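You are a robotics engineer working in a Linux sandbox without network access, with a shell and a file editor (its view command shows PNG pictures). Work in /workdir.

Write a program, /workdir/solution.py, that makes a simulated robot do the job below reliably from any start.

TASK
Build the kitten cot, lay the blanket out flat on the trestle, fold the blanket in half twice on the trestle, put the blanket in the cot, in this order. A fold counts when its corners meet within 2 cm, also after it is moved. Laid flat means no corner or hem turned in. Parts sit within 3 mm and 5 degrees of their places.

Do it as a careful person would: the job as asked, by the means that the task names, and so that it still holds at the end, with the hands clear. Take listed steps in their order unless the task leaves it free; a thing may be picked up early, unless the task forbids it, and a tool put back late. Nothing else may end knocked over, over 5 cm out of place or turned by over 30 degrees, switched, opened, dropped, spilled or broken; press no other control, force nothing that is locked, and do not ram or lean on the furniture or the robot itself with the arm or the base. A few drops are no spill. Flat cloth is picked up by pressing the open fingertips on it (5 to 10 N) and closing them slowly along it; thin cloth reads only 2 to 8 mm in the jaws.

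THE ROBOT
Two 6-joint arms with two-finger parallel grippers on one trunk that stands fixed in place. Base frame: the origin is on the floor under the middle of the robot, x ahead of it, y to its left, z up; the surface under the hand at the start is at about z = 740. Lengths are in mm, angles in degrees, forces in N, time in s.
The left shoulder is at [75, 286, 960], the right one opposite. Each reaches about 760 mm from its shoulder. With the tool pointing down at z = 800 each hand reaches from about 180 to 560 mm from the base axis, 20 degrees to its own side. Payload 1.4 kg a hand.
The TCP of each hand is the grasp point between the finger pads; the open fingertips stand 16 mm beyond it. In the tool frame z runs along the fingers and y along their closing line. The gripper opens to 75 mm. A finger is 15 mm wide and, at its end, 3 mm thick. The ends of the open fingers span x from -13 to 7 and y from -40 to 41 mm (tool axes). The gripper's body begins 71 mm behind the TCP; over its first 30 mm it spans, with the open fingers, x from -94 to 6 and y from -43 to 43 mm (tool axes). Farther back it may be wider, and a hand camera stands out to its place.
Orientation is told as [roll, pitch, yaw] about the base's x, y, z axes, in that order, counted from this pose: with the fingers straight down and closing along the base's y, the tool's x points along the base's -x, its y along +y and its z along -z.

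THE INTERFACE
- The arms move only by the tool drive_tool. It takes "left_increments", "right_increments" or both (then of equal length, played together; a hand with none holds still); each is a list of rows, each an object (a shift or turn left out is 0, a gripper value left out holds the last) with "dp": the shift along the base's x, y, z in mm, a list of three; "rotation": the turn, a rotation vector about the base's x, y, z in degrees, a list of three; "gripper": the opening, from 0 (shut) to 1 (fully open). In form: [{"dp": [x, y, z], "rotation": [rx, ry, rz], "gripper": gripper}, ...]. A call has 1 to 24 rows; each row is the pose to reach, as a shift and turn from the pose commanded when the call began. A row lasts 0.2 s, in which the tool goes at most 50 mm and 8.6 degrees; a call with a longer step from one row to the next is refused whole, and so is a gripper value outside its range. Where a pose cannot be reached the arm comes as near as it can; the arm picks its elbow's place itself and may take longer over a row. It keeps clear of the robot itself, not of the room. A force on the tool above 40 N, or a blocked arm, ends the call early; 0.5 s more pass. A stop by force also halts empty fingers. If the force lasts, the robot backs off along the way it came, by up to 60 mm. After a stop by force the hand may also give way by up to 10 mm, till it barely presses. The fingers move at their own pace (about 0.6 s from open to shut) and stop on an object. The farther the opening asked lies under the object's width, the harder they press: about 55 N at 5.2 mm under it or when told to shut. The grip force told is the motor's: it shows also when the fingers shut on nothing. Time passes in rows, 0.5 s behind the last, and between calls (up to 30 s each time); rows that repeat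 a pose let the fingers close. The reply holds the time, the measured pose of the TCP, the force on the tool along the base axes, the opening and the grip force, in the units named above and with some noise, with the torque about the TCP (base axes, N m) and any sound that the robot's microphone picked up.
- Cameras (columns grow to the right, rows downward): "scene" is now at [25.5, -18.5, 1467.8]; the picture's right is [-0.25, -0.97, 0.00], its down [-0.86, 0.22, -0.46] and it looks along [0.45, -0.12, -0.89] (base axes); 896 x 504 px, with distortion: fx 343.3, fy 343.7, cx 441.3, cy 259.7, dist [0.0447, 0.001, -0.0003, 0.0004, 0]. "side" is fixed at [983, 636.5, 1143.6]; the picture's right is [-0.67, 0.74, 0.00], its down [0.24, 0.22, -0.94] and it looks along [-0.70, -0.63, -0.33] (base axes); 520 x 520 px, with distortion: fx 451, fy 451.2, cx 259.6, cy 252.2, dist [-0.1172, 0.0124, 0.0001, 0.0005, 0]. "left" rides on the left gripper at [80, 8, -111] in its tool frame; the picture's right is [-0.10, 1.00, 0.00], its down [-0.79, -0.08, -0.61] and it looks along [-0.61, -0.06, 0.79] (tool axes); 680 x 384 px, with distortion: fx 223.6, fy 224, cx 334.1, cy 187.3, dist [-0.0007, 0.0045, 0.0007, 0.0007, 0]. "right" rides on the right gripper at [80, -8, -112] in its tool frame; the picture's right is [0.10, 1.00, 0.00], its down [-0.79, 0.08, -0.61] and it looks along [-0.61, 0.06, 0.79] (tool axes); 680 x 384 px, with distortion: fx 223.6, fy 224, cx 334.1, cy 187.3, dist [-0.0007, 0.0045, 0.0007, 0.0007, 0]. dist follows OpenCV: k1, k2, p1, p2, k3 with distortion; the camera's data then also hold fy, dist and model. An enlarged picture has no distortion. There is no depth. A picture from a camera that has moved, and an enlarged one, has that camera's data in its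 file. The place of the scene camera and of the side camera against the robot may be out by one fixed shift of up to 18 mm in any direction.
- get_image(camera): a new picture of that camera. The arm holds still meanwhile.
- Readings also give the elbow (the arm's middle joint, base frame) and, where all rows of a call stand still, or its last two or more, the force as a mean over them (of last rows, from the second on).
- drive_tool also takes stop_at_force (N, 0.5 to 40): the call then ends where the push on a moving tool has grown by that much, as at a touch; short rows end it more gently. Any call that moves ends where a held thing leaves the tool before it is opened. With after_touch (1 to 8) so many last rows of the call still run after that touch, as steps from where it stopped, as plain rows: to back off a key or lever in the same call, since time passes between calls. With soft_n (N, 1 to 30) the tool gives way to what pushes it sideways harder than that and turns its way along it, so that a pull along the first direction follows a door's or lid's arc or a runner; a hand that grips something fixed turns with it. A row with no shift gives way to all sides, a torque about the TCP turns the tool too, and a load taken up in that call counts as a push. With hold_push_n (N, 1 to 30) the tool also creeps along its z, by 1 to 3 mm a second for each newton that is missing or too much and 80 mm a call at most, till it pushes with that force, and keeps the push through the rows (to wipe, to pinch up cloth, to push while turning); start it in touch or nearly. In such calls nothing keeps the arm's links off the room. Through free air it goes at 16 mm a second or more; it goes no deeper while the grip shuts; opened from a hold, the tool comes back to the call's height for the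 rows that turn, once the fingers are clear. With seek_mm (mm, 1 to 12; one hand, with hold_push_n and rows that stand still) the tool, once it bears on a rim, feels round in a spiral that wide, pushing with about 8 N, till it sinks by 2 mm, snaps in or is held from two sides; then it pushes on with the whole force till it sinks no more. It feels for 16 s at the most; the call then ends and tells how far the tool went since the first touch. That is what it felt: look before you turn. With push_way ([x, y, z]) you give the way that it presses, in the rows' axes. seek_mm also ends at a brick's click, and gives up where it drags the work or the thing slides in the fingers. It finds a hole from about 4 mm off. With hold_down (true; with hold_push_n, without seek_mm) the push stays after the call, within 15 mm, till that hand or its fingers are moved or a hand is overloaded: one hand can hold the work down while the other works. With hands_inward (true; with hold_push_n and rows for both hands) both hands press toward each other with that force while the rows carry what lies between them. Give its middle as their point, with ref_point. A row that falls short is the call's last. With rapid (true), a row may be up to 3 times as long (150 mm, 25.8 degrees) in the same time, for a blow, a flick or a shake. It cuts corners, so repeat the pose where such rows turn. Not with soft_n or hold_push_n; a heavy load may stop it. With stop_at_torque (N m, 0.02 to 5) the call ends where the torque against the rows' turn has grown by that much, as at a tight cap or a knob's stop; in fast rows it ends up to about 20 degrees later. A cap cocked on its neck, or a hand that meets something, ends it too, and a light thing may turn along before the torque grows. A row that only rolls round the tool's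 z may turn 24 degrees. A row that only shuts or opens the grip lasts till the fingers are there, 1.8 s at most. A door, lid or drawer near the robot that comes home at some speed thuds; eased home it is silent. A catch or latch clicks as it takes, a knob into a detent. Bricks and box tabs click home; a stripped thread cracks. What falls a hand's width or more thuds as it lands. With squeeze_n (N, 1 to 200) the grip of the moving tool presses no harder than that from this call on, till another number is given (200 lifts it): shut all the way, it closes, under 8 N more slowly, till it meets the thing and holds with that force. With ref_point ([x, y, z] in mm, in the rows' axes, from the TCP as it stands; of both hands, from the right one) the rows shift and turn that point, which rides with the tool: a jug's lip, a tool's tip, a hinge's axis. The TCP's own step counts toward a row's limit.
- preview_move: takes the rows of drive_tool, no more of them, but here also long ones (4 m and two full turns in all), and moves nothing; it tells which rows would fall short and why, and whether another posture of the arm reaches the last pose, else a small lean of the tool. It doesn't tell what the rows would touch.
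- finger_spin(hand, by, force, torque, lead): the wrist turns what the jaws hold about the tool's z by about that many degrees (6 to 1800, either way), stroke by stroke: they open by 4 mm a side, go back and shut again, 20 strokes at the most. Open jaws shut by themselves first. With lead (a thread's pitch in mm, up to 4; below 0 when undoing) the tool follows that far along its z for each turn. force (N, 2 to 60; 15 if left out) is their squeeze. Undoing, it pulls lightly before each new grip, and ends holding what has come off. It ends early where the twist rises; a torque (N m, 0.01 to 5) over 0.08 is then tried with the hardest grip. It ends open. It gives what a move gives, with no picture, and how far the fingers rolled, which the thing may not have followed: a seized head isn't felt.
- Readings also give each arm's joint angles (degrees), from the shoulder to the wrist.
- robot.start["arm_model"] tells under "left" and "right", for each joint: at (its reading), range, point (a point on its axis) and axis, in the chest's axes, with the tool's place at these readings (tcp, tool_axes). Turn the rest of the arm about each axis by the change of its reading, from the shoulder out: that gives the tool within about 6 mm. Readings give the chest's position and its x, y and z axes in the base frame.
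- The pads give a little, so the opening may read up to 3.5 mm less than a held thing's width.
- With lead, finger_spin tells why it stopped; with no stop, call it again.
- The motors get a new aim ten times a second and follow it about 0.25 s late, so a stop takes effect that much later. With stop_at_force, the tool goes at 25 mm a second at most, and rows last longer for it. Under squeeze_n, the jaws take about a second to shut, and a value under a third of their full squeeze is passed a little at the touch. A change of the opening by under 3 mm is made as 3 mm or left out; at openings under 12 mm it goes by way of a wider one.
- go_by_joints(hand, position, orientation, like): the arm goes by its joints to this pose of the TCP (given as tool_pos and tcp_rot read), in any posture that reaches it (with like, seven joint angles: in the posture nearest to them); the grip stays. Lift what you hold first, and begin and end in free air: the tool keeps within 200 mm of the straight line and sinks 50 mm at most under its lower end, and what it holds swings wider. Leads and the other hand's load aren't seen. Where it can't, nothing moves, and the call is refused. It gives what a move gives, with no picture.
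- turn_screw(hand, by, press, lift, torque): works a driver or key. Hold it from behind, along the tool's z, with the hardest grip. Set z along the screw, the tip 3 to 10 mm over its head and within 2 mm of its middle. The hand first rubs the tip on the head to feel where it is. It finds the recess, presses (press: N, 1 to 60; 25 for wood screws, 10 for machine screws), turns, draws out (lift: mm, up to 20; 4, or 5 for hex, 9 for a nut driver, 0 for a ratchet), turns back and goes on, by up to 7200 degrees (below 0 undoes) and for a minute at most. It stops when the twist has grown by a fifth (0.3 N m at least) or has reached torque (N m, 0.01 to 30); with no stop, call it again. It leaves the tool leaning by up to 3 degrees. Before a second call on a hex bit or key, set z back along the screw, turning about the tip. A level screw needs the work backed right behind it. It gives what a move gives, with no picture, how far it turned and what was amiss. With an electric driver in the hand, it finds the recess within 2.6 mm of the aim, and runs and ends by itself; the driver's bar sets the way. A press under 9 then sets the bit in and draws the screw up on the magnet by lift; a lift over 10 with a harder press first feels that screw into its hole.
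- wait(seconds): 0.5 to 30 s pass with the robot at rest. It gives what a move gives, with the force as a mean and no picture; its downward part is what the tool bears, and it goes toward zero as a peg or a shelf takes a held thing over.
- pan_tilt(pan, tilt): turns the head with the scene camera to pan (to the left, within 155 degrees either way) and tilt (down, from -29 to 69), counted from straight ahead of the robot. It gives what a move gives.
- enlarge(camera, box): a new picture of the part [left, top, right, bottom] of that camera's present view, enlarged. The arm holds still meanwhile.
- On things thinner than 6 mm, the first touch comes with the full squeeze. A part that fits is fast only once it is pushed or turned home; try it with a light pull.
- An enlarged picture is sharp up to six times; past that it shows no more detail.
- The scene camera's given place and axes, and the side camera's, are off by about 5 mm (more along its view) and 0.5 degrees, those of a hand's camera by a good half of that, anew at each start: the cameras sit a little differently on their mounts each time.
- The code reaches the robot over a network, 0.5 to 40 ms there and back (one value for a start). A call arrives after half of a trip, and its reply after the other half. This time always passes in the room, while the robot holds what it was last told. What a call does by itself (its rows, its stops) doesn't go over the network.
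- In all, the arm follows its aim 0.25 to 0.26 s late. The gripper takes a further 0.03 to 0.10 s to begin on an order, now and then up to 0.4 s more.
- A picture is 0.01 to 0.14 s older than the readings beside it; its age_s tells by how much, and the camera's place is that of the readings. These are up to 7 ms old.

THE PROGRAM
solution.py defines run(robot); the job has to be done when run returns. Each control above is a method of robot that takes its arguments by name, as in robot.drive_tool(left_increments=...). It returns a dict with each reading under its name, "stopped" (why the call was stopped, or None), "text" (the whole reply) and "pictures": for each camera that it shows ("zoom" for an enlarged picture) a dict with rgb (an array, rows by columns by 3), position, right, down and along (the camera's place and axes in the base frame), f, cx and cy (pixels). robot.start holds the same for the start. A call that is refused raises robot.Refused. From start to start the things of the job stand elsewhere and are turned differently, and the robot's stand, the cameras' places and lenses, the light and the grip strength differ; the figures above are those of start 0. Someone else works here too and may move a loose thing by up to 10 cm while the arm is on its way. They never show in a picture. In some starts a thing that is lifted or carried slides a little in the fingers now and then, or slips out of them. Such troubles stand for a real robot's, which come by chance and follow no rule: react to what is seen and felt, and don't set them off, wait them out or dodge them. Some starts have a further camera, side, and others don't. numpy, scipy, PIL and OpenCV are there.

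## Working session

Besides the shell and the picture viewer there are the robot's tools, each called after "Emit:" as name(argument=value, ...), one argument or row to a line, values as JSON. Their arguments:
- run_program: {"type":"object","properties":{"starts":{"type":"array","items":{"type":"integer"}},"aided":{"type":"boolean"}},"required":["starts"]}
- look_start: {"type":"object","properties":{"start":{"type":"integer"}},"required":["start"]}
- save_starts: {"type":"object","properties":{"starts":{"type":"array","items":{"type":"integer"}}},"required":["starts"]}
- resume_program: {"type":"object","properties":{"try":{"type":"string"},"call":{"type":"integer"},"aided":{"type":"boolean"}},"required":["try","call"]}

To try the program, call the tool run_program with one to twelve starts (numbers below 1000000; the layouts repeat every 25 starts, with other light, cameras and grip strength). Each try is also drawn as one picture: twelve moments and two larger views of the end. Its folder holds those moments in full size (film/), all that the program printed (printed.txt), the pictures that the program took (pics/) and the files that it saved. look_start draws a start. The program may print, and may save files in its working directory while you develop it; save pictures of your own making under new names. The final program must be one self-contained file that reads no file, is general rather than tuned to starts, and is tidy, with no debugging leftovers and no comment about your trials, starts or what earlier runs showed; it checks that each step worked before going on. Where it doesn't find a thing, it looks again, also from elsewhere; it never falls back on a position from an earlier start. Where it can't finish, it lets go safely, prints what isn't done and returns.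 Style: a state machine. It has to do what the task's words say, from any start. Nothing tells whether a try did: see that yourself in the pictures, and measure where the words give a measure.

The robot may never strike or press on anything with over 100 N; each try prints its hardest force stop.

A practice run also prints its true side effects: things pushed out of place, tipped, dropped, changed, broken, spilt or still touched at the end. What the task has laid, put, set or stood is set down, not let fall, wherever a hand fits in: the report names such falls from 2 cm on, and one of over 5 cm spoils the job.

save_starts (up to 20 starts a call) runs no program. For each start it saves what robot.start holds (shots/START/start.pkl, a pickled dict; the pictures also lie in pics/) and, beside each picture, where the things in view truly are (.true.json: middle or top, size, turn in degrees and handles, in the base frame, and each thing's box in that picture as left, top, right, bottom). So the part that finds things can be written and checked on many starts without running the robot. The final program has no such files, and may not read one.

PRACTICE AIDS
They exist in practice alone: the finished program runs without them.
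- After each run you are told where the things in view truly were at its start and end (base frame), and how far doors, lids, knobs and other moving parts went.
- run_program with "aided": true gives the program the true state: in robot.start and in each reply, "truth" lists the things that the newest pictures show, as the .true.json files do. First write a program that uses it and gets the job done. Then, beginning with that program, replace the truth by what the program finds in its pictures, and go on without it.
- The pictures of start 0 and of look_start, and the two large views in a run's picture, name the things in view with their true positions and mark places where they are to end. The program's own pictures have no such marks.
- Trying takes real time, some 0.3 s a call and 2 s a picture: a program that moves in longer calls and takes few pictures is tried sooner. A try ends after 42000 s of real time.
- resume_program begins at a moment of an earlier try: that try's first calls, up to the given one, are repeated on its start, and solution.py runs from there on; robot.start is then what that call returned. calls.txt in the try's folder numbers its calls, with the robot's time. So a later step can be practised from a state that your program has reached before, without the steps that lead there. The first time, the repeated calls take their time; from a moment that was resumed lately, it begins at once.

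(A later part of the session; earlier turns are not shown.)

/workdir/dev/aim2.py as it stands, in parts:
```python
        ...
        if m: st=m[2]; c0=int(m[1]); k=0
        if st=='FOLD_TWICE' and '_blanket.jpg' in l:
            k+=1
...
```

```bash
cd /workdir && cat src/a_base.py && cat dev/lib.py && cat dev/sol_batch.py dev/sol_queue.py dev/sum.py
```

```text
"""Builds the kitten cot, spreads the blanket, folds it twice and lays it in the cot."""
import contextlib
import enum
import itertools
import re

import cv2
import numpy as np
from scipy import ndimage, optimize
from scipy.spatial.transform import Rotation

HANDS = ("left", "right")
SIDE = {"left": 1.0, "right": -1.0}
OTHER = {"left": "right", "right": "left"}
EX, EY, EZ = np.eye(3)
TABLE_Z = 740.0


# ---------------------------------------------------------------- geometry

def unit(v):
    v = np.asarray(v, float)
    return v / np.maximum(np.linalg.norm(v, axis=-1, keepdims=True), 1e-12)


def norm(v):
    return np.linalg.norm(v, axis=-1)


def turn(axis, degrees=1.0):
    return Rotation.from_rotvec(np.radians(degrees) * np.asarray(axis, float)).as_matrix()


def turn_vector(rotation):
    return np.degrees(Rotation.from_matrix(rotation).as_rotvec())


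def frame(rotation=np.eye(3), origin=(0, 0, 0)):
    pose = np.zeros(np.broadcast_shapes(np.shape(rotation)[:-2], np.shape(origin)[:-1]) + (4, 4))
    pose[..., :3, :3], pose[..., :3, 3], pose[..., 3, 3] = rotation, origin, 1.0
    return pose


def shift(x, y=None, z=None):
    return frame(origin=x if y is None else (x, y, z))


def inverse(pose):
    return frame(pose[:3, :3].T, -pose[:3, :3].T @ pose[:3, 3])


def apply(pose, points):
    """Carries points by one pose, or by each pose of a stack."""
    origin = pose[:3, 3] if pose.ndim == 2 else pose[..., None, :3, 3]
    return np.asarray(points, float) @ np.swapaxes(pose[..., :3, :3], -1, -2) + origin


def blend(a, b, share):
    rotation = turn(turn_vector(b[:3, :3] @ a[:3, :3].T), share) @ a[:3, :3]
    return frame(rotation, a[:3, 3] + share * (b[:3, 3] - a[:3, 3]))


def apart(a, b):
    """Distance (mm) and angle (degrees) between two poses."""
    return norm(a[:3, 3] - b[:3, 3]), norm(turn_vector(a[:3, :3] @ b[:3, :3].T))


def heading(v):
    return np.degrees(np.arctan2(v[1], v[0]))


def toward(degrees):
    return np.array([np.cos(np.radians(degrees)), np.sin(np.radians(degrees)), 0.0])


def wrap(degrees):
    return (degrees + 180.0) % 360.0 - 180.0


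def at_height(point, z):
    return np.array([point[0], point[1], z], float)


# ---------------------------------------------------------------- arm kinematics

DOWN = np.diag([-1.0, 1.0, -1.0])
ARM_BASE = {hand: np.array([60.0, 300.0 * SIDE[hand], 960.0]) for hand in HANDS}
SHOULDER, UPPER_ARM, FOREARM, WRIST = 20.0, 264.0, np.hypot(245.0, 60.0), 74.0
FOREARM_KINK = np.degrees(np.arctan2(60.0, 245.0))
WRIST_TO_TCP, TIP = np.array([44.0, 0.0, 166.3]), np.array([0.0, 0.0, 15.5])
JOINT_RANGE = {
    "left": np.array([[-173, 148], [-88, 118], [2, 175], [-88, 88], [-88, 88], [-118, 118.0]]),
    "right": np.array([[-148, 173], [-88, 118], [2, 175], [-88, 88], [-88, 88], [-118, 118.0]]),
}
MOTOR_RANGE = {hand: limits + [(1, -1), (1, -1), (18, -1), (1, -1), (1, -1), (1, -1)]
               for hand, limits in JOINT_RANGE.items()}
MOST_BIAS = np.array([3.0, 4.0, 4.0, 9.0, 9.0, 12.0])


def about(axis, angles):
    """Rotations about one of the three axes, for an array of angles in radians."""
    i, j = (axis + 1) % 3, (axis + 2) % 3
    matrices = np.zeros(np.shape(angles) + (3, 3))
    matrices[..., axis, axis] = 1.0
    matrices[..., i, i] = matrices[..., j, j] = np.cos(angles)
    matrices[..., j, i], matrices[..., i, j] = np.sin(angles), -np.sin(angles)
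    return matrices


def arm_points(hand, joints):
    """Shoulder, elbow and the two wrist joints, and the tool's pose, for one posture or many."""
    swing, shoulder, elbow, wrist, bend, roll = np.moveaxis(np.radians(joints), -1, 0)
    plane = about(2, swing)
    points = [ARM_BASE[hand] + SHOULDER * plane[..., 0]]
    for length, angle in ((UPPER_ARM, shoulder), (FOREARM, shoulder + elbow - np.radians(FOREARM_KINK)),
                          (WRIST, shoulder + elbow + wrist)):
        points.append(points[-1] + length * (plane @ about(1, angle))[..., 2])
    rotation = plane @ about(1, shoulder + elbow + wrist - np.pi) @ about(0, bend) @ about(2, roll) @ DOWN
    return np.stack(points, -2), frame(rotation, points[-1] + rotation @ WRIST_TO_TCP)


def tool_pose(hand, joints):
    return arm_points(hand, joints)[1]


def tip(poses):
    return poses[..., :3, 3] + poses[..., :3, :3] @ TIP


def solve_arm(hand, poses):
    """Joint angles for one tool pose or many, and the slack (degrees) to the nearest limit."""
    rotation = poses[..., :3, :3]
    x, y, z = np.moveaxis(poses[..., :3, 3] - rotation @ WRIST_TO_TCP - ARM_BASE[hand], -1, 0)
    swing = np.arctan2(y, x)
    c, s = np.cos(swing)[..., None], np.sin(swing)[..., None]
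    m = rotation @ DOWN
    ahead, across = c * m[..., 0, :] + s * m[..., 1, :], c * m[..., 1, :] - s * m[..., 0, :]
    pitch = np.arctan2(ahead[..., 2], m[..., 2, 2])
    bend = -np.arcsin(np.clip(across[..., 2], -1, 1))
    roll = np.arctan2(across[..., 0], across[..., 1])
    out, up = np.hypot(x, y) - SHOULDER + WRIST * np.sin(pitch), z + WRIST * np.cos(pitch)
    span = np.hypot(out, up)
    knee = np.arccos(np.clip((span ** 2 - UPPER_ARM ** 2 - FOREARM ** 2) / (2 * UPPER_ARM * FOREARM), -1, 1))
    shoulder = np.arctan2(out, up) - np.arctan2(FOREARM * np.sin(knee), UPPER_ARM + FOREARM * np.cos(knee))
    elbow = knee + np.radians(FOREARM_KINK)
    joints = np.degrees(np.stack([swing, shoulder, elbow, pitch + np.pi - shoulder - elbow, bend, roll], -1))
    limits = JOINT_RANGE[hand]
    slack = np.minimum(joints - limits[:, 0], limits[:, 1] - joints).min(-1)
    return joints, np.minimum(slack, (UPPER_ARM + FOREARM - span) / 2.0)


# ---------------------------------------------------------------- pictures

class Picture:
    """A picture with its camera: maps between pixels and the base frame."""

    def __init__(self, data, gains=(1.0, 1.0, 1.0), correction=np.eye(4)):
        self.rgb = np.asarray(data["rgb"], np.float32) * np.float32(gains)
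        axes = Rotation.from_matrix(np.array([data["right"], data["down"], data["along"]]).T)
        self.pose = correction @ frame(axes.as_matrix(), data["position"])
        self.focal = np.array([data["f"], data.get("fy", data["f"])], float)
        self.middle = np.array([data["cx"], data["cy"]], float)
        self.lens = np.array(data.get("dist", np.zeros(5)), float)
        self.size = np.array(self.rgb.shape[1::-1])
        self.hidden = np.zeros(self.rgb.shape[:2], bool)

    @property
    def eye(self):
        return self.pose[:3, 3]

    def _distort(self, p):
        k1, k2, p1, p2, k3 = self.lens
        x, y = p[..., 0], p[..., 1]
        r2 = x * x + y * y
        gain = 1 + r2 * (k1 + r2 * (k2 + r2 * k3))
        return np.stack([x * gain + 2 * p1 * x * y + p2 * (r2 + 2 * x * x),
                         y * gain + 2 * p2 * x * y + p1 * (r2 + 2 * y * y)], -1)

    def pixels(self, points):
        local = (np.asarray(points, float) - self.eye) @ self.pose[:3, :3]
        flat = local[..., :2] / np.maximum(local[..., 2], 0.2 * norm(local[..., :2]) + 1e-6)[..., None]
        return (self._distort(flat) if self.lens.any() else flat) * self.focal + self.middle

    def rays(self, pixels):
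        seen = flat = (np.asarray(pixels, float) - self.middle) / self.focal
        for _ in range(8 if self.lens.any() else 0):
            flat = flat + 0.9 * (seen - self._distort(flat))
        return unit(np.concatenate([flat, np.ones(flat.shape[:-1] + (1,))], -1) @ self.pose[:3, :3].T)

    def on_level(self, pixels, z):
        rays = self.rays(pixels)
        return self.eye + rays * ((z - self.eye[2]) / np.minimum(rays[..., 2], -1e-3))[..., None]

    def raised(self, points, z):
        """The points at a height that look the same as the given ones."""
        return self.on_level(self.pixels(points), z)

    def shows(self, pixels, margin=0):
        return np.all((pixels >= margin) & (pixels <= self.size - 1 - margin), -1)


def sample(image, pixels):
    """Values of an image at fractional pixels of any shape; zero outside."""
    flat = np.asarray(pixels, np.float32).reshape(-1, 2)
    count = len(flat)
    flat = np.concatenate([flat, np.zeros((1024 - count % 1024, 2), np.float32)]).reshape(-1, 1024, 2)
    values = cv2.remap(image, flat, None, cv2.INTER_LINEAR)
    return values.reshape((-1,) + image.shape[2:])[:count].reshape(np.shape(pixels)[:-1] + image.shape[2:])
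import glob,json,os,sys,pickle,time
for _f in sorted(glob.glob('/workdir/src/*.py')):
    exec(compile(open(_f).read(),_f,'exec'))
from PIL import Image
np.set_printoptions(precision=1,suppress=True,linewidth=170)
def load(path):
    d=json.load(open(path[:-4]+'.json')); d['rgb']=np.array(Image.open(path).convert('RGB'))
    p=Picture(d); p.path=path; return p
def save(path,img): Image.fromarray(np.asarray(img).astype(np.uint8)).save(path)
def mosaic(imgs,cols,path='/tmp/m.png',w=None):
    imgs=[np.dstack([i]*3) if i.ndim==2 else i for i in imgs]
    if w: imgs=[cv2.resize(i,(w,int(i.shape[0]*w/i.shape[1])),interpolation=cv2.INTER_AREA) for i in imgs]
    h=max(i.shape[0] for i in imgs);w=max(i.shape[1] for i in imgs);rows=-(-len(imgs)//cols)
    m=np.zeros((h*rows,w*cols,3),np.uint8)
    for k,i in enumerate(imgs): m[h*(k//cols):h*(k//cols)+i.shape[0],w*(k%cols):w*(k%cols)+i.shape[1]]=i
    save(path,m)
def label(img,t,at=(4,14)):
    cv2.putText(img,str(t),at,0,0.5,(0,0,0),3);cv2.putText(img,str(t),at,0,0.5,(255,255,0),1);return img
def truth(s):
    d={}
    for s2 in (s%25,s%25+25):
        for f in glob.glob(f'/workdir/shots/{s2}/pics/*.true.json'):
            for o in json.load(open(f))['things']: d[o['name']]=o
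    return d
import re
def start_no(): return int(re.search(r'start(\d+)',os.getcwd()).group(1))
def log(*a):
    with open('log.txt','a') as f: print(*a,file=f)
class Spy:
    """dev wrapper: logs every call and keeps truth"""
    def __init__(s,robot):
        s._r=robot; s.start=robot.start; s.Refused=robot.Refused; s.T={o['name']:o for o in robot.start.get('truth',[])}; s.n=0; s.t0=time.time()
        s.f=open('calls.pkl','wb'); SPY[0]=s; s.t=0; pickle.dump(robot.start,open('start.pkl','wb')); open('src.txt','w').write(''.join(open(f).read() for f in sorted(glob.glob('/workdir/src/*.py'))))
    def __getattr__(s,name):
        def call(**k):
            r=getattr(s._r,name)(**k); s.n+=1; s.t=r.get('t',s.t)
            s.T.update({o['name']:o for o in r.get('truth',[])})
            pickle.dump((s.n,name,k,{a:b for a,b in r.items() if a!='pictures'},time.time()-s.t0),s.f); s.f.flush()
            extra=[l for l in r['text'].split('\n') if not re.match(r'(t:|left_|right_|chest|head pan|taken|\S+ joints allow|[\d.]+ times|stops so far)',l)]
            if extra or r['stopped']: log('   #',s.n,name,r.get('t'),extra)
            return r
        return call
def box(c,size,yaw=0):
    return np.array([np.array(c)+turn(EZ,yaw)@(np.array(s)*size/2) for s in itertools.product((-1,1),repeat=3)])
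def calls(d):
    out=[];f=open(d+'/calls.pkl','rb')
    try:
        while True: out.append(pickle.load(f))
    except Exception: return out
def pic(d):
    p=Picture.__new__(Picture); p.__dict__=dict(d); p.rgb=p.rgb.astype(np.float32); return p
def draw(p,parts,pose,img=None,col=(255,255,0),covers=()):
    img=u8(p) if img is None else img
    for u in outline(p,parts,pose,covers)[1]: cv2.circle(img,tuple((u*16).astype(int)),12,col,-1,cv2.LINE_AA,4)
    return img

def u8(p): return np.clip(p.rgb,0,255).astype(np.uint8)
SPY=[None]; _k=[0]
def fmt(x):
    if isinstance(x,(float,np.floating)): return f'{x:.2f}'
    return str(x)
def trace(*a,show=None,img=None,outline=None,hands=(),board=None,pose=None,keep=None,quiet=False,grips=None,stage=None,job=None,peek=None,tuck=None,flap=None):
    s=SPY[0]
    if quiet: return
    if s is None: print(*map(fmt,a)); return
    tag=''
    if keep is not None and KEEP[0]:
        pk=lambda p: {**p.__dict__,'rgb':u8(p)}
        pickle.dump(([pk(p) for p in keep[0]],*keep[1:],dict(s.T)),open(f'k{s.n:03d}.pkl','wb'))
    if board and s.T:
        if pose is None: s.get_image(camera='scene')
        if board in s.T:
            o=s.T[board]; c=s.T['kitten cot'] if 'kitten cot' in s.T else s.T['cot']; C=frame(turn(EZ,c['yaw']),at_height(c.get('centre',c.get('top')),740)); mid=(0,0,o['size'][2]/2)
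            t=apply(inverse(C),o['centre'])
            if pose is None: a+=('TRUE',t-apply(SEATS[board],mid),wrap(o['yaw']-c['yaw']),o['tilt'])
            else: a+=('ERR',apply(pose,mid)-t,wrap(heading(pose[:3,0])-o['yaw']+c['yaw']))
    if outline is not None:
        img=show_outline(outline,s.T); pickle.dump((s.n,outline.points,s.T.get('blanket')),open(f'o{s.n:03d}.pkl','wb'))
    if stage:
        c,f=stage; p=c.rig.close_up(np.array([e+turn(EZ,f.way)@v for e in f.ends.values() for v in block((50,-f.length/2-50),(-40,40),[0])]),0); C=np.array(s.T['blanket']['own_corners'],float)-c.off; A=turn(EZ,f.way); tips={h:tip(c.rig.pose(h)) for h in HANDS}
        pickle.dump(({**p.__dict__,'rgb':u8(p)},C,f,tips,{h:c.rig.joints(h) for h in HANDS}),open(f's{s.n:03d}.pkl','wb')); i=lambda v:np.round(v).astype(int).tolist()
        for h in HANDS:
            near=C[np.abs((C-f.ends[h])@A[:,1])<90]; near=near[np.argsort(near[:,2])]
            a+=(h[0],'tip',i((tips[h]-f.ends[h])@A),'off',i((tips[h]-tip(c.rig.goal[h]))@A),'z',c.rig.goal[h][:3,2]@A,'C',i((near-f.ends[h])@A))
        img=cv2.resize(u8(p),(p.size[0]*400//p.size[1],400),interpolation=cv2.INTER_AREA)
    if job:
        j,st=job; c=j.cloth; tag={'FOLD_ONCE':'FLAT','FOLD_TWICE':'1','DRAW_COT_NEAR':'2','TIDY_UP':'COT','WITHDRAW':'COT'}.get(st.name)
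        if tag and not j.setbacks[st]:
            try: fold_state(c,c.look() if tag=='COT' else j.outline,tag)
            except Exception as e: why(e)
        tag=''; checkpoint(j.rig,j,st)
        if st.name in HALT or s.t>CAP[0] and st.name in('SPREAD','PASS_BOARD','FETCH_BOARD'): raise SystemError('halt')
    if peek and PEEK:
        c,nips=peek; rig=c.rig
        while rig.queue: rig._send({})
        h=PEEK[0]; n=nips[h]; PEEK[1].append(np.concatenate([cv2.resize(u8(rig.close_up(n.point+block((-45,55),(-65,65),[15]),0)),(360,280),interpolation=cv2.INTER_AREA),cv2.resize(np.asarray(s.enlarge(camera=h,box=[250,130,430,270])['pictures']['zoom']['rgb']).astype(np.uint8),(360,280))])); C=np.array(s.T['blanket']['own_corners'],float)[c.ids][[1,0,3,2]]; A=turn(EZ,n.closing)
        a=(a[0],rig.gap(h),'tips',((apply(rig.pose(h),TIP+np.outer((-.5,.5),EY)*rig.gap(h))-n.point)@A).round().astype(int).tolist(),'C',((C-n.point)@A).astype(int).tolist())
    if flap:
        f,h,o,hold=flap; A=turn(EZ,f.way); L=(o.points-hold)@A; sd=f.sides[h]; bare=sample(colour_masks(o.picture)['green'].astype(np.float32),o.picture.pixels(o.points+6*o.outward))>.5; ok=bare&(o.outward@A[:,1]*sd>.8)
        a+=('tip',((hold-f.starts[h])@A).round().astype(int).tolist(),'hem',[int(np.median(L[m,1])*sd) if m.any() else None for r in (50,90,130) for m in [ok&(abs(L[:,0]-r)<15)]])
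    if tuck:
        c=tuck; at=(tip(c.rig.pose('left'))+tip(c.rig.pose('right')))/2; at=at_height(at,(at[2]+760)/2); img=cv2.resize(u8(c.rig.close_up(at+block((-190,190),(-190,190),[0]),0)),(460,400),interpolation=cv2.INTER_AREA)
        if 'side' in s.start['pictures'] and VERBOSE[0]: img=np.concatenate([img,side_view(at,230,200,(460,400))])
        C=np.array(s.T['blanket']['own_corners'],float)[c.ids][[1,0,3,2]]; a+=((C-at_height(C[0],740)).astype(int).tolist(),'max',int(max(norm((p-q)[:2]) for p in C for q in C)),'span',c.span(),norm(tip(c.rig.goal['left'])-tip(c.rig.goal['right'])),[c.rig.gap(h) for h in HANDS])
    if grips:
        rig,nips=grips; ims=[cv2.resize(np.asarray(s.enlarge(camera=h,box=[250,130,430,270])['pictures']['zoom']['rgb']).astype(np.uint8),(360,280)) for h in nips]; img=np.concatenate(ims,1)
        if 'blanket' in s.T:
            C=np.array(s.T['blanket']['own_corners'])
            for h,n in nips.items():
                d=C-tip(rig.pose(h)); d=d[np.argsort(norm(d))]; d=d[norm(d)<max(norm(d[0])+1,70)]; a+=('CORNER',(d@turn(EZ,n.closing+180*(n.back<0))).astype(int).tolist())
    if hands and VERBOSE[0]:
        ims=[np.asarray(s.get_image(camera=h)['pictures'][h]['rgb']).astype(np.uint8) for h in hands if h in s.start['pictures']]
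        ims=[cv2.resize(i[120:384,190:490],(575,506),interpolation=cv2.INTER_CUBIC) if i.shape[0]==384 else cv2.resize(i,(506,506)) if i.shape[0]==520 else cv2.resize(i[:,150:750],(600,506)) for i in ims]
        img=np.concatenate(ims,1)
    if (outline is not None or hands) and 'blanket' in s.T: a=a+('TRUE',np.array(s.T['blanket']['own_corners']).astype(int).tolist(),s.T['blanket'].get('lies_open'))
    if show is not None or img is not None:
        _k[0]+=1; tag=f'd{_k[0]:03d}_{a[0]}.jpg'.replace(' ','_'); Image.fromarray(draw(*show) if img is None else img).save(tag,quality=88)
    log(f'[{s.n} t={s.t} r={time.time()-s.t0:.0f}]',*map(fmt,a),tag)
def show_outline(o,T=None,marks=()):
    p=o.picture; im=u8(p)
    for u in p.pixels(o.points[::2]): cv2.circle(im,tuple((u*16).astype(int)),10,(255,255,0),-1,cv2.LINE_AA,4)
    for t in o.tips():
        u=p.pixels(t.point); cv2.circle(im,tuple(u.astype(int)),5,(0,255,255),1); label(im,f'{t.score:.2f}',tuple(p.pixels(t.point-22*toward(t.inward)).astype(int)-(14,-4)))
    if T is not None and 'blanket' in T:
        for i,c in enumerate(T['blanket']['own_corners']):
            u=p.pixels(c).astype(int); cv2.drawMarker(im,tuple(u),(255,255,255),cv2.MARKER_CROSS,12,1); cv2.putText(im,str(i),tuple(u+(5,-5)),0,0.7,(255,255,255),2)
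    for m in marks: cv2.drawMarker(im,tuple(p.pixels(m).astype(int)),(0,0,255),cv2.MARKER_TILTED_CROSS,10,2)
    return im

VERBOSE=[True]; KEEP=[False]
import traceback
def guard(f):
    def run(robot):
        try: f(Spy(robot))
        except Exception as e:
            tb=traceback.extract_tb(e.__traceback__); log('EXC',repr(e)[:300],[(t.name,t.lineno) for t in tb[1:]])
    return run
class Ideal:
    """offline robot: goes exactly where told"""
    class Refused(Exception): pass
    def __init__(s,pan=-4):
        s.P={h:rest_pose(h,2) for h in HANDS}; s.G={h:75. for h in HANDS}; s.t=0; s.rows=[]
        a=turn(EZ,pan)@turn(EY,55)
        s.start=s.r(); s.start['pictures']={'scene':dict(rgb=np.zeros((504,896,3)),position=[27,-3,1468],right=-a[:,1],down=-a[:,2],along=a[:,0],f=343,cx=448,cy=252)}
        for h in HANDS:
            R=s.P[h][:3,:3]; sd=SIDE[h]; s.start['pictures'][h]=dict(rgb=np.zeros((384,680,3)),position=apply(s.P[h],(80,8*sd,-111)),right=R@[-.1*sd,1,0],down=R@[-.79,-.08*sd,-.61],along=R@[-.61,-.06*sd,.79],f=224,cx=340,cy=192)
    def r(s):
        d={'stopped':None,'t':s.t,'text':''}
        for h in HANDS:
            d[h+'_tool_pos']=s.P[h][:3,3].copy(); d[h+'_tcp_rot']=Rotation.from_matrix(s.P[h][:3,:3]@DOWN).as_euler('xyz',True); d[h+'_finger_gap']=max(s.G[h],8); d[h+'_contact_force']=[0,0,0]
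        return d
    def drive_tool(s,**k):
        for h in HANDS:
            if h+'_increments' in k:
                rows=k[h+'_increments']; P=s.P[h]; n=len(rows)
                for row in rows:
                    s.P[h]=frame(turn(row.get('rotation',[0,0,0]))@P[:3,:3],P[:3,3]+row['dp']); s.G[h]=row.get('gripper',s.G[h]/75)*75; s.rows.append((h,s.P[h]))
        s.t+=0.2*n+0.5
        return s.r()
def offline(s):
    L=pickle.load(open('/workdir/dev/layouts.pkl','rb'))[s]
    g=Rig(Ideal(heading(L['table'][:3,0])-4)); sc=Scene(g)
    sc.table,sc.table_size,sc.cot,sc.rack,sc.leaflet=L['table'],np.array([740.,1380]),L['cot'],L['rack'],L['leaflet']
    sc.boards={n:sc.rack@RACK_SLOT[n] for n in BOARDS}; sc.expect_blanket(truth(s)['blanket']['corners'])
    return g,sc
def sub(f,a,b):
    f='/workdir/src/'+[x for x in os.listdir('/workdir/src') if x.startswith(f)][0]; s=open(f).read(); assert s.count(a)==1,(f,s.count(a),a); open(f,'w').write(s.replace(a,b))
def prepared(robot):
    """dev: survey, cached per start number"""
    g=Rig(robot); sc=Scene(g); f=f'/workdir/dev/cache/{start_no()}.pkl'
    if os.path.exists(f):
        d=pickle.load(open(f,'rb')); sc.__dict__.update(d['scene']); g.gains,g.correction=d['gains'],d['correction']
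        for h in HANDS: g.calibration[h]=Calibration(h,d['cal'][h]); g.goal[h]=g.pose(h)
        g.reading=robot.pan_tilt(pan=d['pan'],tilt=55); sc.rest(which=2); g.look()
    else:
        sc.survey(); pan=[c[2]['pan'] for c in calls('.') if c[1]=='pan_tilt'][-1]
        pickle.dump(dict(scene={k:v for k,v in sc.__dict__.items() if k!='rig'},gains=g.gains,correction=g.correction,cal={h:g.calibration[h].values for h in HANDS},pan=pan),open(f,'wb'))
    return g,sc
def cut(f,a,b,new):
    f='/workdir/src/'+[x for x in os.listdir('/workdir/src') if x.startswith(f)][0]; s=open(f).read(); i=s.index(a); j=s.index(b,i) if b else len(s); open(f,'w').write(s[:i]+new+s[j:])

class Replay:
    """feeds a recorded try back to the program"""
    class Refused(Exception): pass
    def __init__(s,d,start):
        s.C=calls(d); s.files=sorted(f for f in glob.glob(d+'/pics/*.png') if not os.path.basename(f).startswith('000')); s.n=0; s.T={}
        s.files.sort(key=lambda f:int(os.path.basename(f).split('_')[0]))
        f=d+'/start.pkl'
        s.start=pickle.load(open(f if os.path.exists(f) else f'/workdir/shots/{start}/start.pkl','rb'))
    def __getattr__(s,name):
        def call(**k):
            if s.n>=len(s.C): raise EOFError
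            c=s.C[s.n]; s.n+=1; assert c[1]==name,(s.n,c[1],name)
            r=dict(c[3]); s.T.update({o['name']:o for o in r.get('truth',[])})
            if name in ('enlarge','get_image'):
                f=s.files.pop(0); d=json.load(open(f[:-4]+'.json')); d['rgb']=np.array(Image.open(f).convert('RGB'))
                r['pictures']={'zoom' if name=='enlarge' else k['camera']:d}
            return r
        return call
def checkpoint(g,*objs):
    r=g.robot; g.robot=None; rd=g.reading; g.reading={a:b for a,b in rd.items() if a!='pictures'}
    pickle.dump((g,)+objs,open(f'cp{r.n}.pkl','wb')); g.robot=r; log('checkpoint',r.n)
def restore(robot,path):
    o=pickle.load(open(path,'rb')); o[0].robot=robot; robot.start['pictures']={'scene':0,'left':0,'right':0,**pickle.load(open(os.path.dirname(path)+'/start.pkl','rb'))['pictures']}; return o

def why(e): log('TROUBLE',str(e)[:150],[(t.name,t.lineno) for t in traceback.extract_tb(e.__traceback__)[1:]])

VARY={}; _rng=np.random.default_rng(os.getpid())
def vary():
    for k,v in VARY.items(): P[k]=v[_rng.integers(len(v))]
def film(c,hand='right'):
    t=tip(c.rig.pose(hand)); m=(t+at_height(SPY[0].T['blanket']['centre'] if t[2]>1100 and t[1]>-250 else c.scene.cot[:3,3],770))/2
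    p=c.rig.close_up(m+block((-190,190),(-190,190),[0]),0); return cv2.resize(u8(p),(p.size[0]*270//p.size[1],270),interpolation=cv2.INTER_AREA)

HALT=[]; PEEK=[]; CAP=[1e9]
def side_view(at,w=170,h=80,size=(640,300)):
    s=SPY[0]; p=Picture(pickle.load(open(f'/workdir/shots/{start_no()}/start.pkl','rb'))['pictures']['side']); u=p.pixels(at); k=np.array([w,h])*p.focal[0]/norm(p.eye-at)
    return cv2.resize(np.asarray(s.enlarge(camera='side',box=[int(v) for v in np.clip(np.r_[u-k,u+k],0,520)])['pictures']['zoom']['rgb']).astype(np.uint8),size,interpolation=cv2.INTER_AREA)
def sheet(ims,cols=3):
    ims=ims+[ims[0]*0]*(-len(ims)%cols); trace('scoop',img=np.concatenate([np.concatenate(ims[i:i+cols],1) for i in range(0,len(ims),cols)],0))
def pop():
    L=open('/workdir/dev/queue.txt').read().strip().split('\n'); open('/workdir/dev/queue.txt','w').write('\n'.join(L[1:])); log('BEGIN',time.ctime(),L[0]); return L[0]
def fold_state(c,o,tag):
    """offsets from the bottom corner: along the long side outward, across outward, height"""
    C=np.array(SPY[0].T['blanket']['own_corners'],float); way=c.way() if tag!='COT' else heading(c.scene.cot[:3,1]); R=rectangle(o,way); sides=norm(np.roll(R,-1,0)-R).astype(int)
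    u=unit(R[1]+R[0]-R[2]-R[3]); A=np.array([u,np.cross(EZ,u),EZ]).T; rel=lambda i,j:((C[c.ids[i]]-at_height(C[c.ids[j]],740))@A).round().astype(int).tolist()
    if tag=='FLAT': c.ids=[int(np.argmin(norm(C-r))) for r in R]; D=(C[c.ids]-R)[:,:2]; c.off=np.r_[np.median(D,0),0]; log('FOLD0',sides,norm(D-np.median(D,0)).astype(int),C[c.ids,2].astype(int)-740,SPY[0].T['blanket']['lies_open']); return R
    if tag=='1': log('FOLD1',sides,'A',rel(3,2),'B',rel(0,1))
    else: log('FOLD'+tag,sides,rel(0,1),rel(3,1),rel(2,1),'max',int(max(norm((a-b)[:2]) for a in C for b in C)))
    ps=[c.rig.close_up(R[k]+block((-75,45),(-60,60),[10])+(0,15*s,0),0) for k,s in ((1,1),(2,-1))[:1+(tag=='1')]] if tag!='COT' else [c.rig.close_up(C.mean(0)+block((-60,60),(-60,60),[0]),0)]
    pickle.dump((tag,[{**p.__dict__,'rgb':u8(p)} for p in [o.picture]+ps],R,C[c.ids]),open(f'z{SPY[0].n:03d}.pkl','wb')); trace('zoom',img=np.concatenate([cv2.resize(u8(p),(500,500),interpolation=cv2.INTER_AREA) for p in ps],1))
    return R
def whole(robot,first='FETCH_BOARD'):
    g,sc=prepared(robot); j=Job(robot); j.rig,j.scene,j.homes=g,sc,dict(cot=sc.cot,rack=sc.rack,leaflet=sc.leaflet); j.builder,j.cloth=Builder(g,sc),Cloth(g,sc); j.spreader,j.folder=Spreader(j.cloth),Folder(j.cloth)
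    if first=='MAKE_ROOM': no_build()
    j.run(State[first]); return j
def again(robot,run,call):
    g,j,st=restore(robot,f'/workdir/runs/{run}_start{start_no()}/cp{call}.pkl'); j.begun[st]-=1; return j,st
class _Old(pickle.Unpickler):
    def find_class(s,m,n): return (lambda v:next(x for x in State if x.task==v[0])) if n=='State' else super().find_class(m,n)
def again(robot,run,call):
    d=f'/workdir/runs/{run}_start{start_no()}'; g,j,st=_Old(open(f'{d}/cp{call}.pkl','rb')).load(); g.robot=robot; robot.t=g.reading['t']; robot.n=call; open('start.pkl','wb').write(open(d+'/start.pkl','rb').read())
    robot.start['pictures']={'scene':0,'left':0,'right':0,**pickle.load(open(d+'/start.pkl','rb'))['pictures']}
    j.begun={**dict.fromkeys(State,0),**j.begun}; j.setbacks={**dict.fromkeys(State,0),**j.setbacks}; j.begun[st]-=1
    if not isinstance(j.setbacks,dict): j.setbacks=dict.fromkeys(State,0); j.due=st; j.spreader.shortfall=15.
    return j,st
def try_tuck(robot,run,call,see=True,whole=False,**k):
    j,st=again(robot,run,call); [(Q if a in Q and not a.startswith('P') else P).update({a.lstrip('P'):b}) for a,b in k.items()]; c=j.cloth
    if see: PEEK[:]=['right',[]]
    if not whole:
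        def stop(*a,**k): raise SystemError('halt')
        c.carry=stop
    try: j.tuck_in(); j.scene.rest(which=2); fold_state(c,c.look(),'COT')
    finally:
        if see: sheet(PEEK[1],5)

def no_build():
    global RIBS,RIB_GRASPS
    RIBS,RIB_GRASPS=12.,RACK_SLOT['footboard']@shift(0,0,50)@frame(turn(EX,12))@plate_grasps([0],[0],range(-50,51,10))@shift(-TIP)
    def f(sc): sc.boards={n:sc.rack@RACK_SLOT[n] for n in BOARDS}
    Scene.find_empty_rack=f
def shots(d):
    """call number -> (picture file, last arm reading, truth)"""
    files=sorted((f for f in glob.glob(d+'/pics/*.png') if not os.path.basename(f).startswith('000')),key=lambda f:int(os.path.basename(f).split('_')[0])); out={}; rd=None; T={}
    for c in calls(d):
        T={**T,**{o['name']:o for o in c[3].get('truth',[])}}
        if 'left_tool_pos' in c[3]: rd=c[3]
        if c[1] in('enlarge','get_image'): out[c[0]]=(files.pop(0),rd,T,c[2]['camera'])
    return out
def job_at(d,call):
    n=max(k for k in (int(re.search(r'cp(\d+)',f)[1]) for f in glob.glob(d+'/cp*.pkl')) if k<=call); return _Old(open(f'{d}/cp{n}.pkl','rb')).load()[1]
class Still:
    """hands out recorded pictures"""
    def __init__(s,S,zoom=None,scene=None): s.S,s.z,s.s=S,zoom,scene
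    def _p(s,n):
        f=s.S[n][0]; d=json.load(open(f[:-4]+'.json')); d['rgb']=np.array(Image.open(f).convert('RGB')); return d
    def enlarge(s,**k): return {'pictures':{'zoom':s._p(s.z)}}
    def get_image(s,**k): return {'pictures':{'scene':s._p(s.s)}}
import sys; sys.path.insert(0,'/workdir/dev')
from lib import *
@guard
def run(robot):
    VERBOSE[0]=False; CAP[0]=260; whole(robot,'MAKE_ROOM'); log('END')
import sys; sys.path.insert(0,'/workdir/dev')
from exp import *
@guard
def run(robot):
    VERBOSE[0]=False; exec(pop(),{**globals(),'robot':robot}); log('END')
import sys,glob,re
short={'FETCH_BOARD':'f','PASS_BOARD':'p','INSERT_BOARD':'i','CHECK_BOARD':'c','MAKE_ROOM':'R','SPREAD':'S','FOLD_ONCE':'1','FOLD_TWICE':'2','TUCK_IN':'T','WITHDRAW':'W','INSPECT':''}
for d in sorted(glob.glob(f'/workdir/runs/{sys.argv[1]}_start*'),key=lambda d:int(d.split('start')[1])):
    L=open(d+'/log.txt').read().split('\n'); seq=''; more=[]; t=0
    for l in L:
        m=re.search(r't=([\d.]+) r=\d+\] STATE (\w+)',l)
        if m: t=int(float(m[1])); seq+=short.get(m[2],'('+m[2].lower()+')')+(f'@{t} ' if m[2] in('MAKE_ROOM','FOLD_ONCE') else '')
        if l.startswith(('TROUBLE','EXC')): seq+='!'; more.append(re.sub(r"[()' ]",'',l[l.find('[('):]).replace('run,','').join([l[8:l.find('[(')][:75]+' ',''])[:190])
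        if l.startswith('FOLD'): more.append(l.replace(', ',','))
    print(d.split('start')[1],seq,t)
    if len(sys.argv)>2: more=[m for m in more if re.search(sys.argv[2],m)]
    for m in more: print('     ',m)
```

```bash
cd /workdir && cp -r src bak/src_m && grep -h "out of reach" runs/07*_start*/log.txt runs/06*_start*/log.txt | grep "#" | cut -c1-330 | tail -12; python3 dev/sum.py 075 | cut -c1-220
```

```text
   # 509 drive_tool 779.4 ['right hand out of reach, approached as far as the arm can: row 4 (row 4: the arm would meet the other arm; short by 14.0 mm and 2.0 degrees)']
   # 97 drive_tool 191.0 ['right hand out of reach, approached as far as the arm can: row 5 (row 5: the arm would meet the other arm; short by 17.0 mm and 3.0 degrees)']
   # 98 drive_tool 191.7 ['right hand out of reach, approached as far as the arm can: row 1 (row 1: the arm would meet the other arm; short by 32.0 mm and 7.0 degrees)']
   # 99 drive_tool 192.4 ['right hand out of reach, approached as far as the arm can: row 1 (row 1: the arm would meet the other arm; short by 9.0 mm and 7.0 degrees)']
   # 102 drive_tool 199.0 ['right hand out of reach, approached as far as the arm can: row 6 (row 6: the arm would meet the other arm; short by 4.0 mm and 0.0 degrees)']
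   # 104 drive_tool 200.0 ['right hand out of reach, approached as far as the arm can: row 2 (row 2: the arm would meet the other arm; short by 12.0 mm and 1.0 degrees)']
   # 105 drive_tool 200.7 ['right hand out of reach, approached as far as the arm can: row 1 (row 1: the arm would meet the other arm; short by 31.0 mm and 5.0 degrees)']
   # 106 drive_tool 201.7 ['left hand out of reach, approached as far as the arm can: row 2 (row 2: the arm would meet the other arm; short by 10.0 mm and 4.0 degrees)']
   # 112 drive_tool 212.6 ['left hand out of reach, approached as far as the arm can: row 16 (row 16: joint 6 at its end (1 is at the shoulder); short by 4.0 mm and 4.0 degrees)']
   # 113 drive_tool 213.3 ['left hand out of reach, approached as far as the arm can: row 1 (row 1: joint 6 at its end (1 is at the shoulder); short by 22.0 mm and 7.0 degrees)']
   # 118 drive_tool 220.5 ["left hand out of reach, approached as far as the arm can: row 5 (row 5: the arm can't take that pose from this posture; short by 13.0 mm and 1.0 degrees)"]
   # 120 drive_tool 223.5 ['left hand out of reach, approached as far as the arm can: row 11 (row 11: joint 6 at its end (1 is at the shoulder); short by 15.0 mm and 2.0 degrees)']
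1 R@5 S1@144 2S!! 316
      FOLD0 [388 517 389 514] [ 3  2  4 12] [3 3 3 3] 0.98
      FOLD1 [197 527 202 517] A [26,16,19] B [20,-1,9]
      stopped in row 11 (left hand): the held thing left the tool; the commanded  [spread,154,spread,361,take_by_the_tail,299,grab,244,look,108,step_aside,160,travel,224,play,119,_send,145]
      emError('halt')  [5,whole,236,47,trace,92]
5 R@5 S1@143 2!S!S!! 281
      FOLD0 [387 518 398 513] [ 3  0  3 11] [ 3  3  3 17] 0.98
      FOLD1 [194 533 197 510] A [13,2,8] B [5,-2,8]
      the fingers got no hold of the blanket  [fold_twice,163,fold_twice,189,fold,165,take,131]
      the fingers got no hold of the blanket  [spread,154,spread,361,take_by_the_tail,291,grab,249]
      the fingers got no hold of the blanket  [spread,154,spread,361,take_by_the_tail,291,grab,249]
      emError('halt')  [5,whole,236,47,trace,92]
7 R@4 S1@216 2(draw_cot_near)T(tidy_up)W 419
      FOLD0 [394 516 392 515] [11  0  0  6] [21  3  3  3] 0.99
      FOLD1 [196 523 196 522] A [12,3,11] B [7,-5,5]
      FOLD2 [201 272 211 253] [7,-5,7] [17,-7,11] [3,-20,27] max 20
      FOLDCOT [207 254 208 271] [16,-3,31] [27,2,32] [20,2,47] max 27
      FOLDCOT [210 245 214 276] [16,-2,31] [27,1,32] [20,2,47] max 27
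9 R@5 SS!! 428
      no long edge of the blanket was found  [spread,154,spread,361,lay_out,354]
      emError('halt')  [5,whole,236,47,trace,92]
10 R@4 SS!! 348
      the blanket is out of reach  [spread,154,spread,361,lay_out,344,trade,330,grab,247,pinch,136,plan,117]
      emError('halt')  [5,whole,236,47,trace,92]
11 R@4 SS1@188 2(draw_cot_near)T(tidy_up)W 388
      FOLD0 [393 519 378 513] [13  2 21  7] [10  5  3 14] 0.98
      FOLD1 [193 533 195 520] A [15,10,7] B [8,2,14]
      FOLD2 [210 285 208 248] [7,2,10] [38,0,3] [21,-15,19] max 38
      FOLDCOT [199 264 126 327] [36,-65,64] [267,68,31] [254,67,37] max 275
      FOLDCOT [201 263 125 344] [38,-69,64] [269,64,31] [257,63,37] max 276
13 R@5 S!! 289
      no long edge of the blanket was found  [spread,154,spread,361,lay_out,354]
      emError('halt')  [5,whole,236,47,trace,92]
14 R@4 S1@195 2(draw_cot_near)T(tidy_up)W 377
      FOLD0 [389 519 398 511] [ 4  0  5 15] [ 3  3  3 19] 0.98
      FOLD1 [192 538 204 516] A [37,24,3] B [24,-16,16]
      FOLD2 [188 278 199 246] [19,2,6] [12,9,20] [-138,-225,3] max 277
      FOLDCOT [193 244 236 259] [23,6,31] [13,14,37] [-193,-204,31] max 301
      FOLDCOT [199 259 239 261] [20,5,31] [19,14,39] [-199,-202,31] max 307
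```

```bash
cd /workdir && cat dev/pics.py; for s in 9 13; do echo == $s; grep -E "taut|trade|slack|STATE|blanket|misfit" runs/075_start$s/log.txt | sed -E 's/ r=[0-9]+//; s/TRUE.*\]\]//' | cut -c1-70 | awk '{printf "%s | ", $0} END {print ""}' | sed -E 's/\[[0-9]+ t=([0-9]+)\.[0-9]\]/\1/g; s/_blanket.jpg//g'; done; python3 dev/pics.py 075 9,13 blanket 8 240
```

```text
# usage: pics.py run starts kinds cols width [first last]
import sys; sys.path.insert(0,'/workdir/dev')
from lib import *
run,starts,kinds,cols,w=sys.argv[1:6]; fs=[]
for s in starts.split(','):
    f=sorted(x for k in kinds.split(',') for x in glob.glob(f'/workdir/runs/{run}_start{s}/d*_{k}.jpg'))
    fs+=f[slice(*[int(x) if x!='-' else None for x in sys.argv[6:8]])] if len(sys.argv)>6 else f
w=int(w); ims=[]
for f in fs:
    i=np.array(Image.open(f)); k=min(w/i.shape[1],w*.5625/i.shape[0]); ims.append(label(cv2.resize(i,None,fx=k,fy=k,interpolation=cv2.INTER_AREA),f.split('start')[1][:-4]))
mosaic(ims,int(cols))
== 9
5 STATE MAKE_ROOM  | 38 STATE INSPECT  | 38 blanket 0.23  0.22 d001 | 38 STATE SPREAD  | 67 blanket 0.57  0.29 d003 | 87 taut 650.27 627.18  | 98 blanket 0.41  0.46 d005 | 98 trade right [ 580.6 -118.   744. ] 0.88 5.48  | 117 taut 535.14 493.11  | 129 blanket 0.77  0.90 d007 | 129 slack -5.36 15.00 4  | 132 STATE INSPECT  | 134 blanket 1.00  0.98 d008 | 134 misfit [377.6 514.3 368.8 512.2] 27.96 [5.6 4.  0.7 3.6]  | 134 STATE SPREAD  | 165 blanket 0.50  0.32 d010 | 184 taut 565.06 541.11  | 196 blanket 0.37  0.39 d012 | 196 trade right [ 508.8 -141.8  744. ] 0.78 5.01  | 215 taut 556.11 531.94  | 226 blanket 0.29  0.32 d014 | 226 trade left [ 511.3 -144.2  744. ] 0.50 3.79  | 248 taut 350.00 280.54  | 257 blanket 0.32  0.45 d016 | 257 trade right [611.1 -94.5 744. ] 0.41 5.00  | 263 blanket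 0.36  0.40 d017 | 282 taut 609.85 581.60  | 293 blanket 0.46  0.51 d019 | 293 trade left [576.3 -73.7 744. ] 0.87 4.30  | 311 blanket 0.56  0.55 d021 | 327 taut 390.00 362.29  | 335 blanket 0.37  0.50 d023 | 335 trade right [ 595.8 -194.9  744. ] 0.00 3.67  | 341 blanket 0.45  0.43 d024 | 359 taut 647.54 626.33  | 370 blanket 0.46  0.51 d026 | 370 trade right [573.   72.1 744. ] 0.71 4.20  | 390 taut 390.00 349.06  | 399 blanket 0.37  0.27 d028 | 399 trade left [567.7 163.3 744. ] 0.00 3.98  | 405 blanket 0.29  0.31 d029 | TROUBLE no long edge of the blanket was found [('spread', 154), ('spre | 428 STATE INSPECT  | 430 blanket 0.26  0.27 d031 | 
== 13
5 STATE MAKE_ROOM  | 40 STATE INSPECT  | 40 blanket 0.26  0.23 d001 | 40 STATE SPREAD  | 64 blanket 0.72  0.24 d003 | 84 taut 604.70 569.99  | 95 blanket 0.46  0.50 d005 | 95 trade right [539.7 116.8 744. ] 0.93 4.23  | 114 taut 350.00 294.24  | 123 blanket 0.42  0.41 d007 | 123 trade right [ 612.7 -185.7  744. ] 0.37 3.79  | 130 blanket 0.39  0.38 d008 | 149 taut 661.24 628.59  | 160 blanket 0.45  0.49 d010 | 160 trade left [538.   85.5 744. ] 0.59 5.13  | 181 taut 497.75 455.32  | 193 blanket 0.65  0.75 d012 | 193 slack 2.70 15.00 0  | 199 taut 480.12 455.88  | 211 blanket 0.68  0.77 d013 | 211 slack -24.87 15.00 0  | 216 taut 484.29 460.58  | 228 blanket 0.68  0.79 d014 | 228 trade right [ 442.5 -225.9  744. ] 0.01 1.81  | 251 taut 547.39 502.48  | 264 blanket 0.54  0.61 d016 | 264 trade right [ 480.1 -238.   744. ] 0.01 3.28  | TROUBLE no long edge of the blanket was found [('spread', 154), ('spre | 289 STATE INSPECT  | 291 blanket 0.47  0.45 d018 | 
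```

View /tmp/m.png

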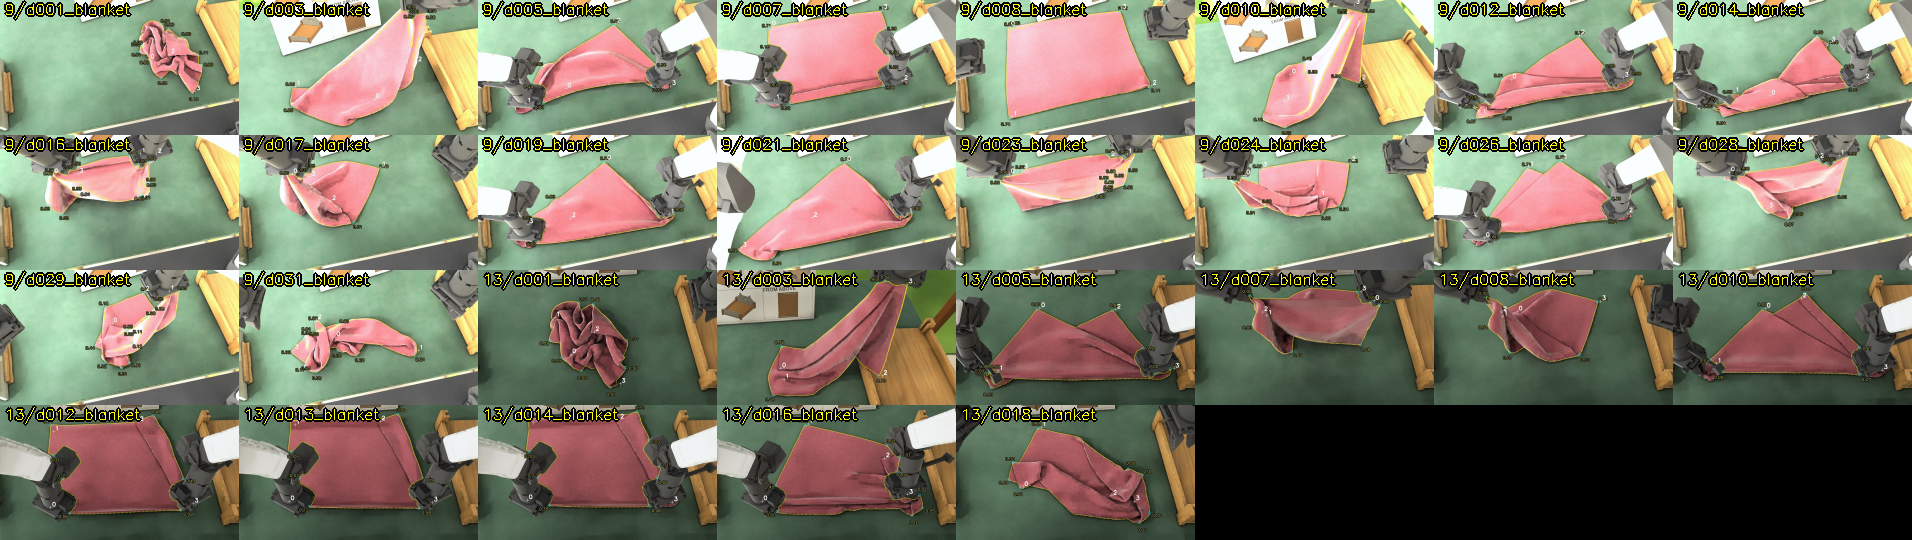

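```bash
cd /workdir && python3 - <<'E'
import glob,re
for d in sorted(glob.glob('runs/07[0-5]_start*')+glob.glob('runs/06[0-9]_start*')):
    try: L=open(d+'/log.txt').read().split('\n')
    except: continue
    st=None
    for i,l in enumerate(L):
        m=re.search(r'STATE (\w+)',l)
        if m: st=m[1]
        if ' pinched ' in l and st in('FOLD_TWICE','FOLD_ONCE'):
            g=re.findall(r"\('(\w)', ([\d.]+)",l); nxt=next((x for x in L[i:] if x.startswith(('FOLD','TROUBLE'))),'')
            print(d[5:].replace('_start','/'),st[5:],g,re.sub(r' ','',' '.join(l.split('CORNER')[1:]).split(' d0')[0])[:90],'=>',nxt.replace(', ',',')[22:75])
E
```

```text
074/0 ONCE [('l', '2.5'), ('r', '3.9')] [[-3,-6,2]][[-7,-6,-2]] => ] A [20,8,11] B [9,16,14]
074/0 TWICE [('l', '3.4'), ('r', '4.0')] [[2,-8,6],[-4,11,13]][[77,87,11]] => ] [8,14,16] [25,-2,11] [10,-8,23] max 25
074/13 ONCE [('l', '2.5'), ('r', '2.8')] [[10,-1,10]][[-6,-11,19]] => ] A [21,-1,9] B [10,0,10]
074/13 TWICE [('l', '4.3'), ('r', '2.2')] [[0,10,0],[-6,24,12]][[97,90,3]] => ] [9,0,8] [6,-20,20] [-12,-31,28] max 38
074/19 ONCE [('l', '3.2'), ('r', '6.1')] [[6,-11,4]][[0,0,0]] => ] A [20,10,17] B [5,6,22]
074/19 TWICE [('l', '3.2'), ('r', '5.5')] [[2,-7,5],[-3,10,14]][[79,92,10]] => ] [5,7,18] [41,-29,35] [-7,-19,46] max 50
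074/2 ONCE [('l', '3.8'), ('r', '2.5')] [[0,1,20]][[2,-10,14]] => ] A [12,-1,9] B [7,-7,8]
074/2 TWICE [('l', '7.0'), ('r', '3.0')] [[-5,0,-2],[-15,10,18]][[93,94,1]] => ] [6,-6,6] [21,-9,11] [0,-4,30] max 22
074/4 ONCE [('l', '2.4'), ('r', '2.4')] [[2,-7,13]][[-16,-12,4]] => ] A [18,1,9] B [12,-12,11]
074/4 TWICE [('l', '6.5'), ('r', '3.0')] [[10,7,0],[4,17,6]][[92,84,0]] => ] [10,-14,12] [11,-18,24] [9,-30,29] max 31
075/1 ONCE [('l', '3.5'), ('r', '3.5')] [[6,-13,-2]][[-14,-21,13]] => ] A [26,16,19] B [20,-1,9]
075/1 TWICE [('l', '2.6'), ('r', '5.4')] [[0,14,12],[-15,-17,-41]][[97,131,-42]] =>  11 (left hand): the held thing left the tool; the co
075/11 ONCE [('l', '2.4'), ('r', '2.8')] [[6,1,15]][[-2,-4,10]] => ] A [15,10,7] B [8,2,14]
075/11 TWICE [('l', '3.2'), ('r', '4.4')] [[-2,0,2],[-8,16,11]][[82,95,8]] => ] [7,2,10] [38,0,3] [21,-15,19] max 38
075/14 ONCE [('l', '2.8'), ('r', '3.2')] [[3,-4,20]][[-12,-17,0]] => ] A [37,24,3] B [24,-16,16]
075/14 TWICE [('l', '0.0'), ('r', '6.0')] [[-6,21,7],[-34,-14,-37]][[105,108,9]] => ] [19,2,6] [12,9,20] [-138,-225,3] max 277
075/14 TWICE [('l', '3.4')] [[-7,-13,11],[-19,18,9]] => ] [19,2,6] [12,9,20] [-138,-225,3] max 277
075/5 ONCE [('l', '2.6'), ('r', '2.6')] [[-1,3,16]][[1,-7,19]] => ] A [13,2,8] B [5,-2,8]
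075/5 TWICE [('l', '5.9'), ('r', '0.0')] [[-8,-1,9],[-10,6,8]][[78,101,11]] => t no hold of the blanket [('fold_twice',163),('fold_t
075/5 TWICE [('r', '0.0')] [[19,83,-97]] => t no hold of the blanket [('fold_twice',163),('fold_t
075/7 ONCE [('l', '3.0'), ('r', '3.8')] [[5,-6,0]][[1,0,21]] => ] A [12,3,11] B [7,-5,5]
075/7 TWICE [('l', '4.2'), ('r', '6.5')] [[0,-4,1],[-9,12,15]][[84,88,4]] => ] [7,-5,7] [17,-7,11] [3,-20,27] max 20
```

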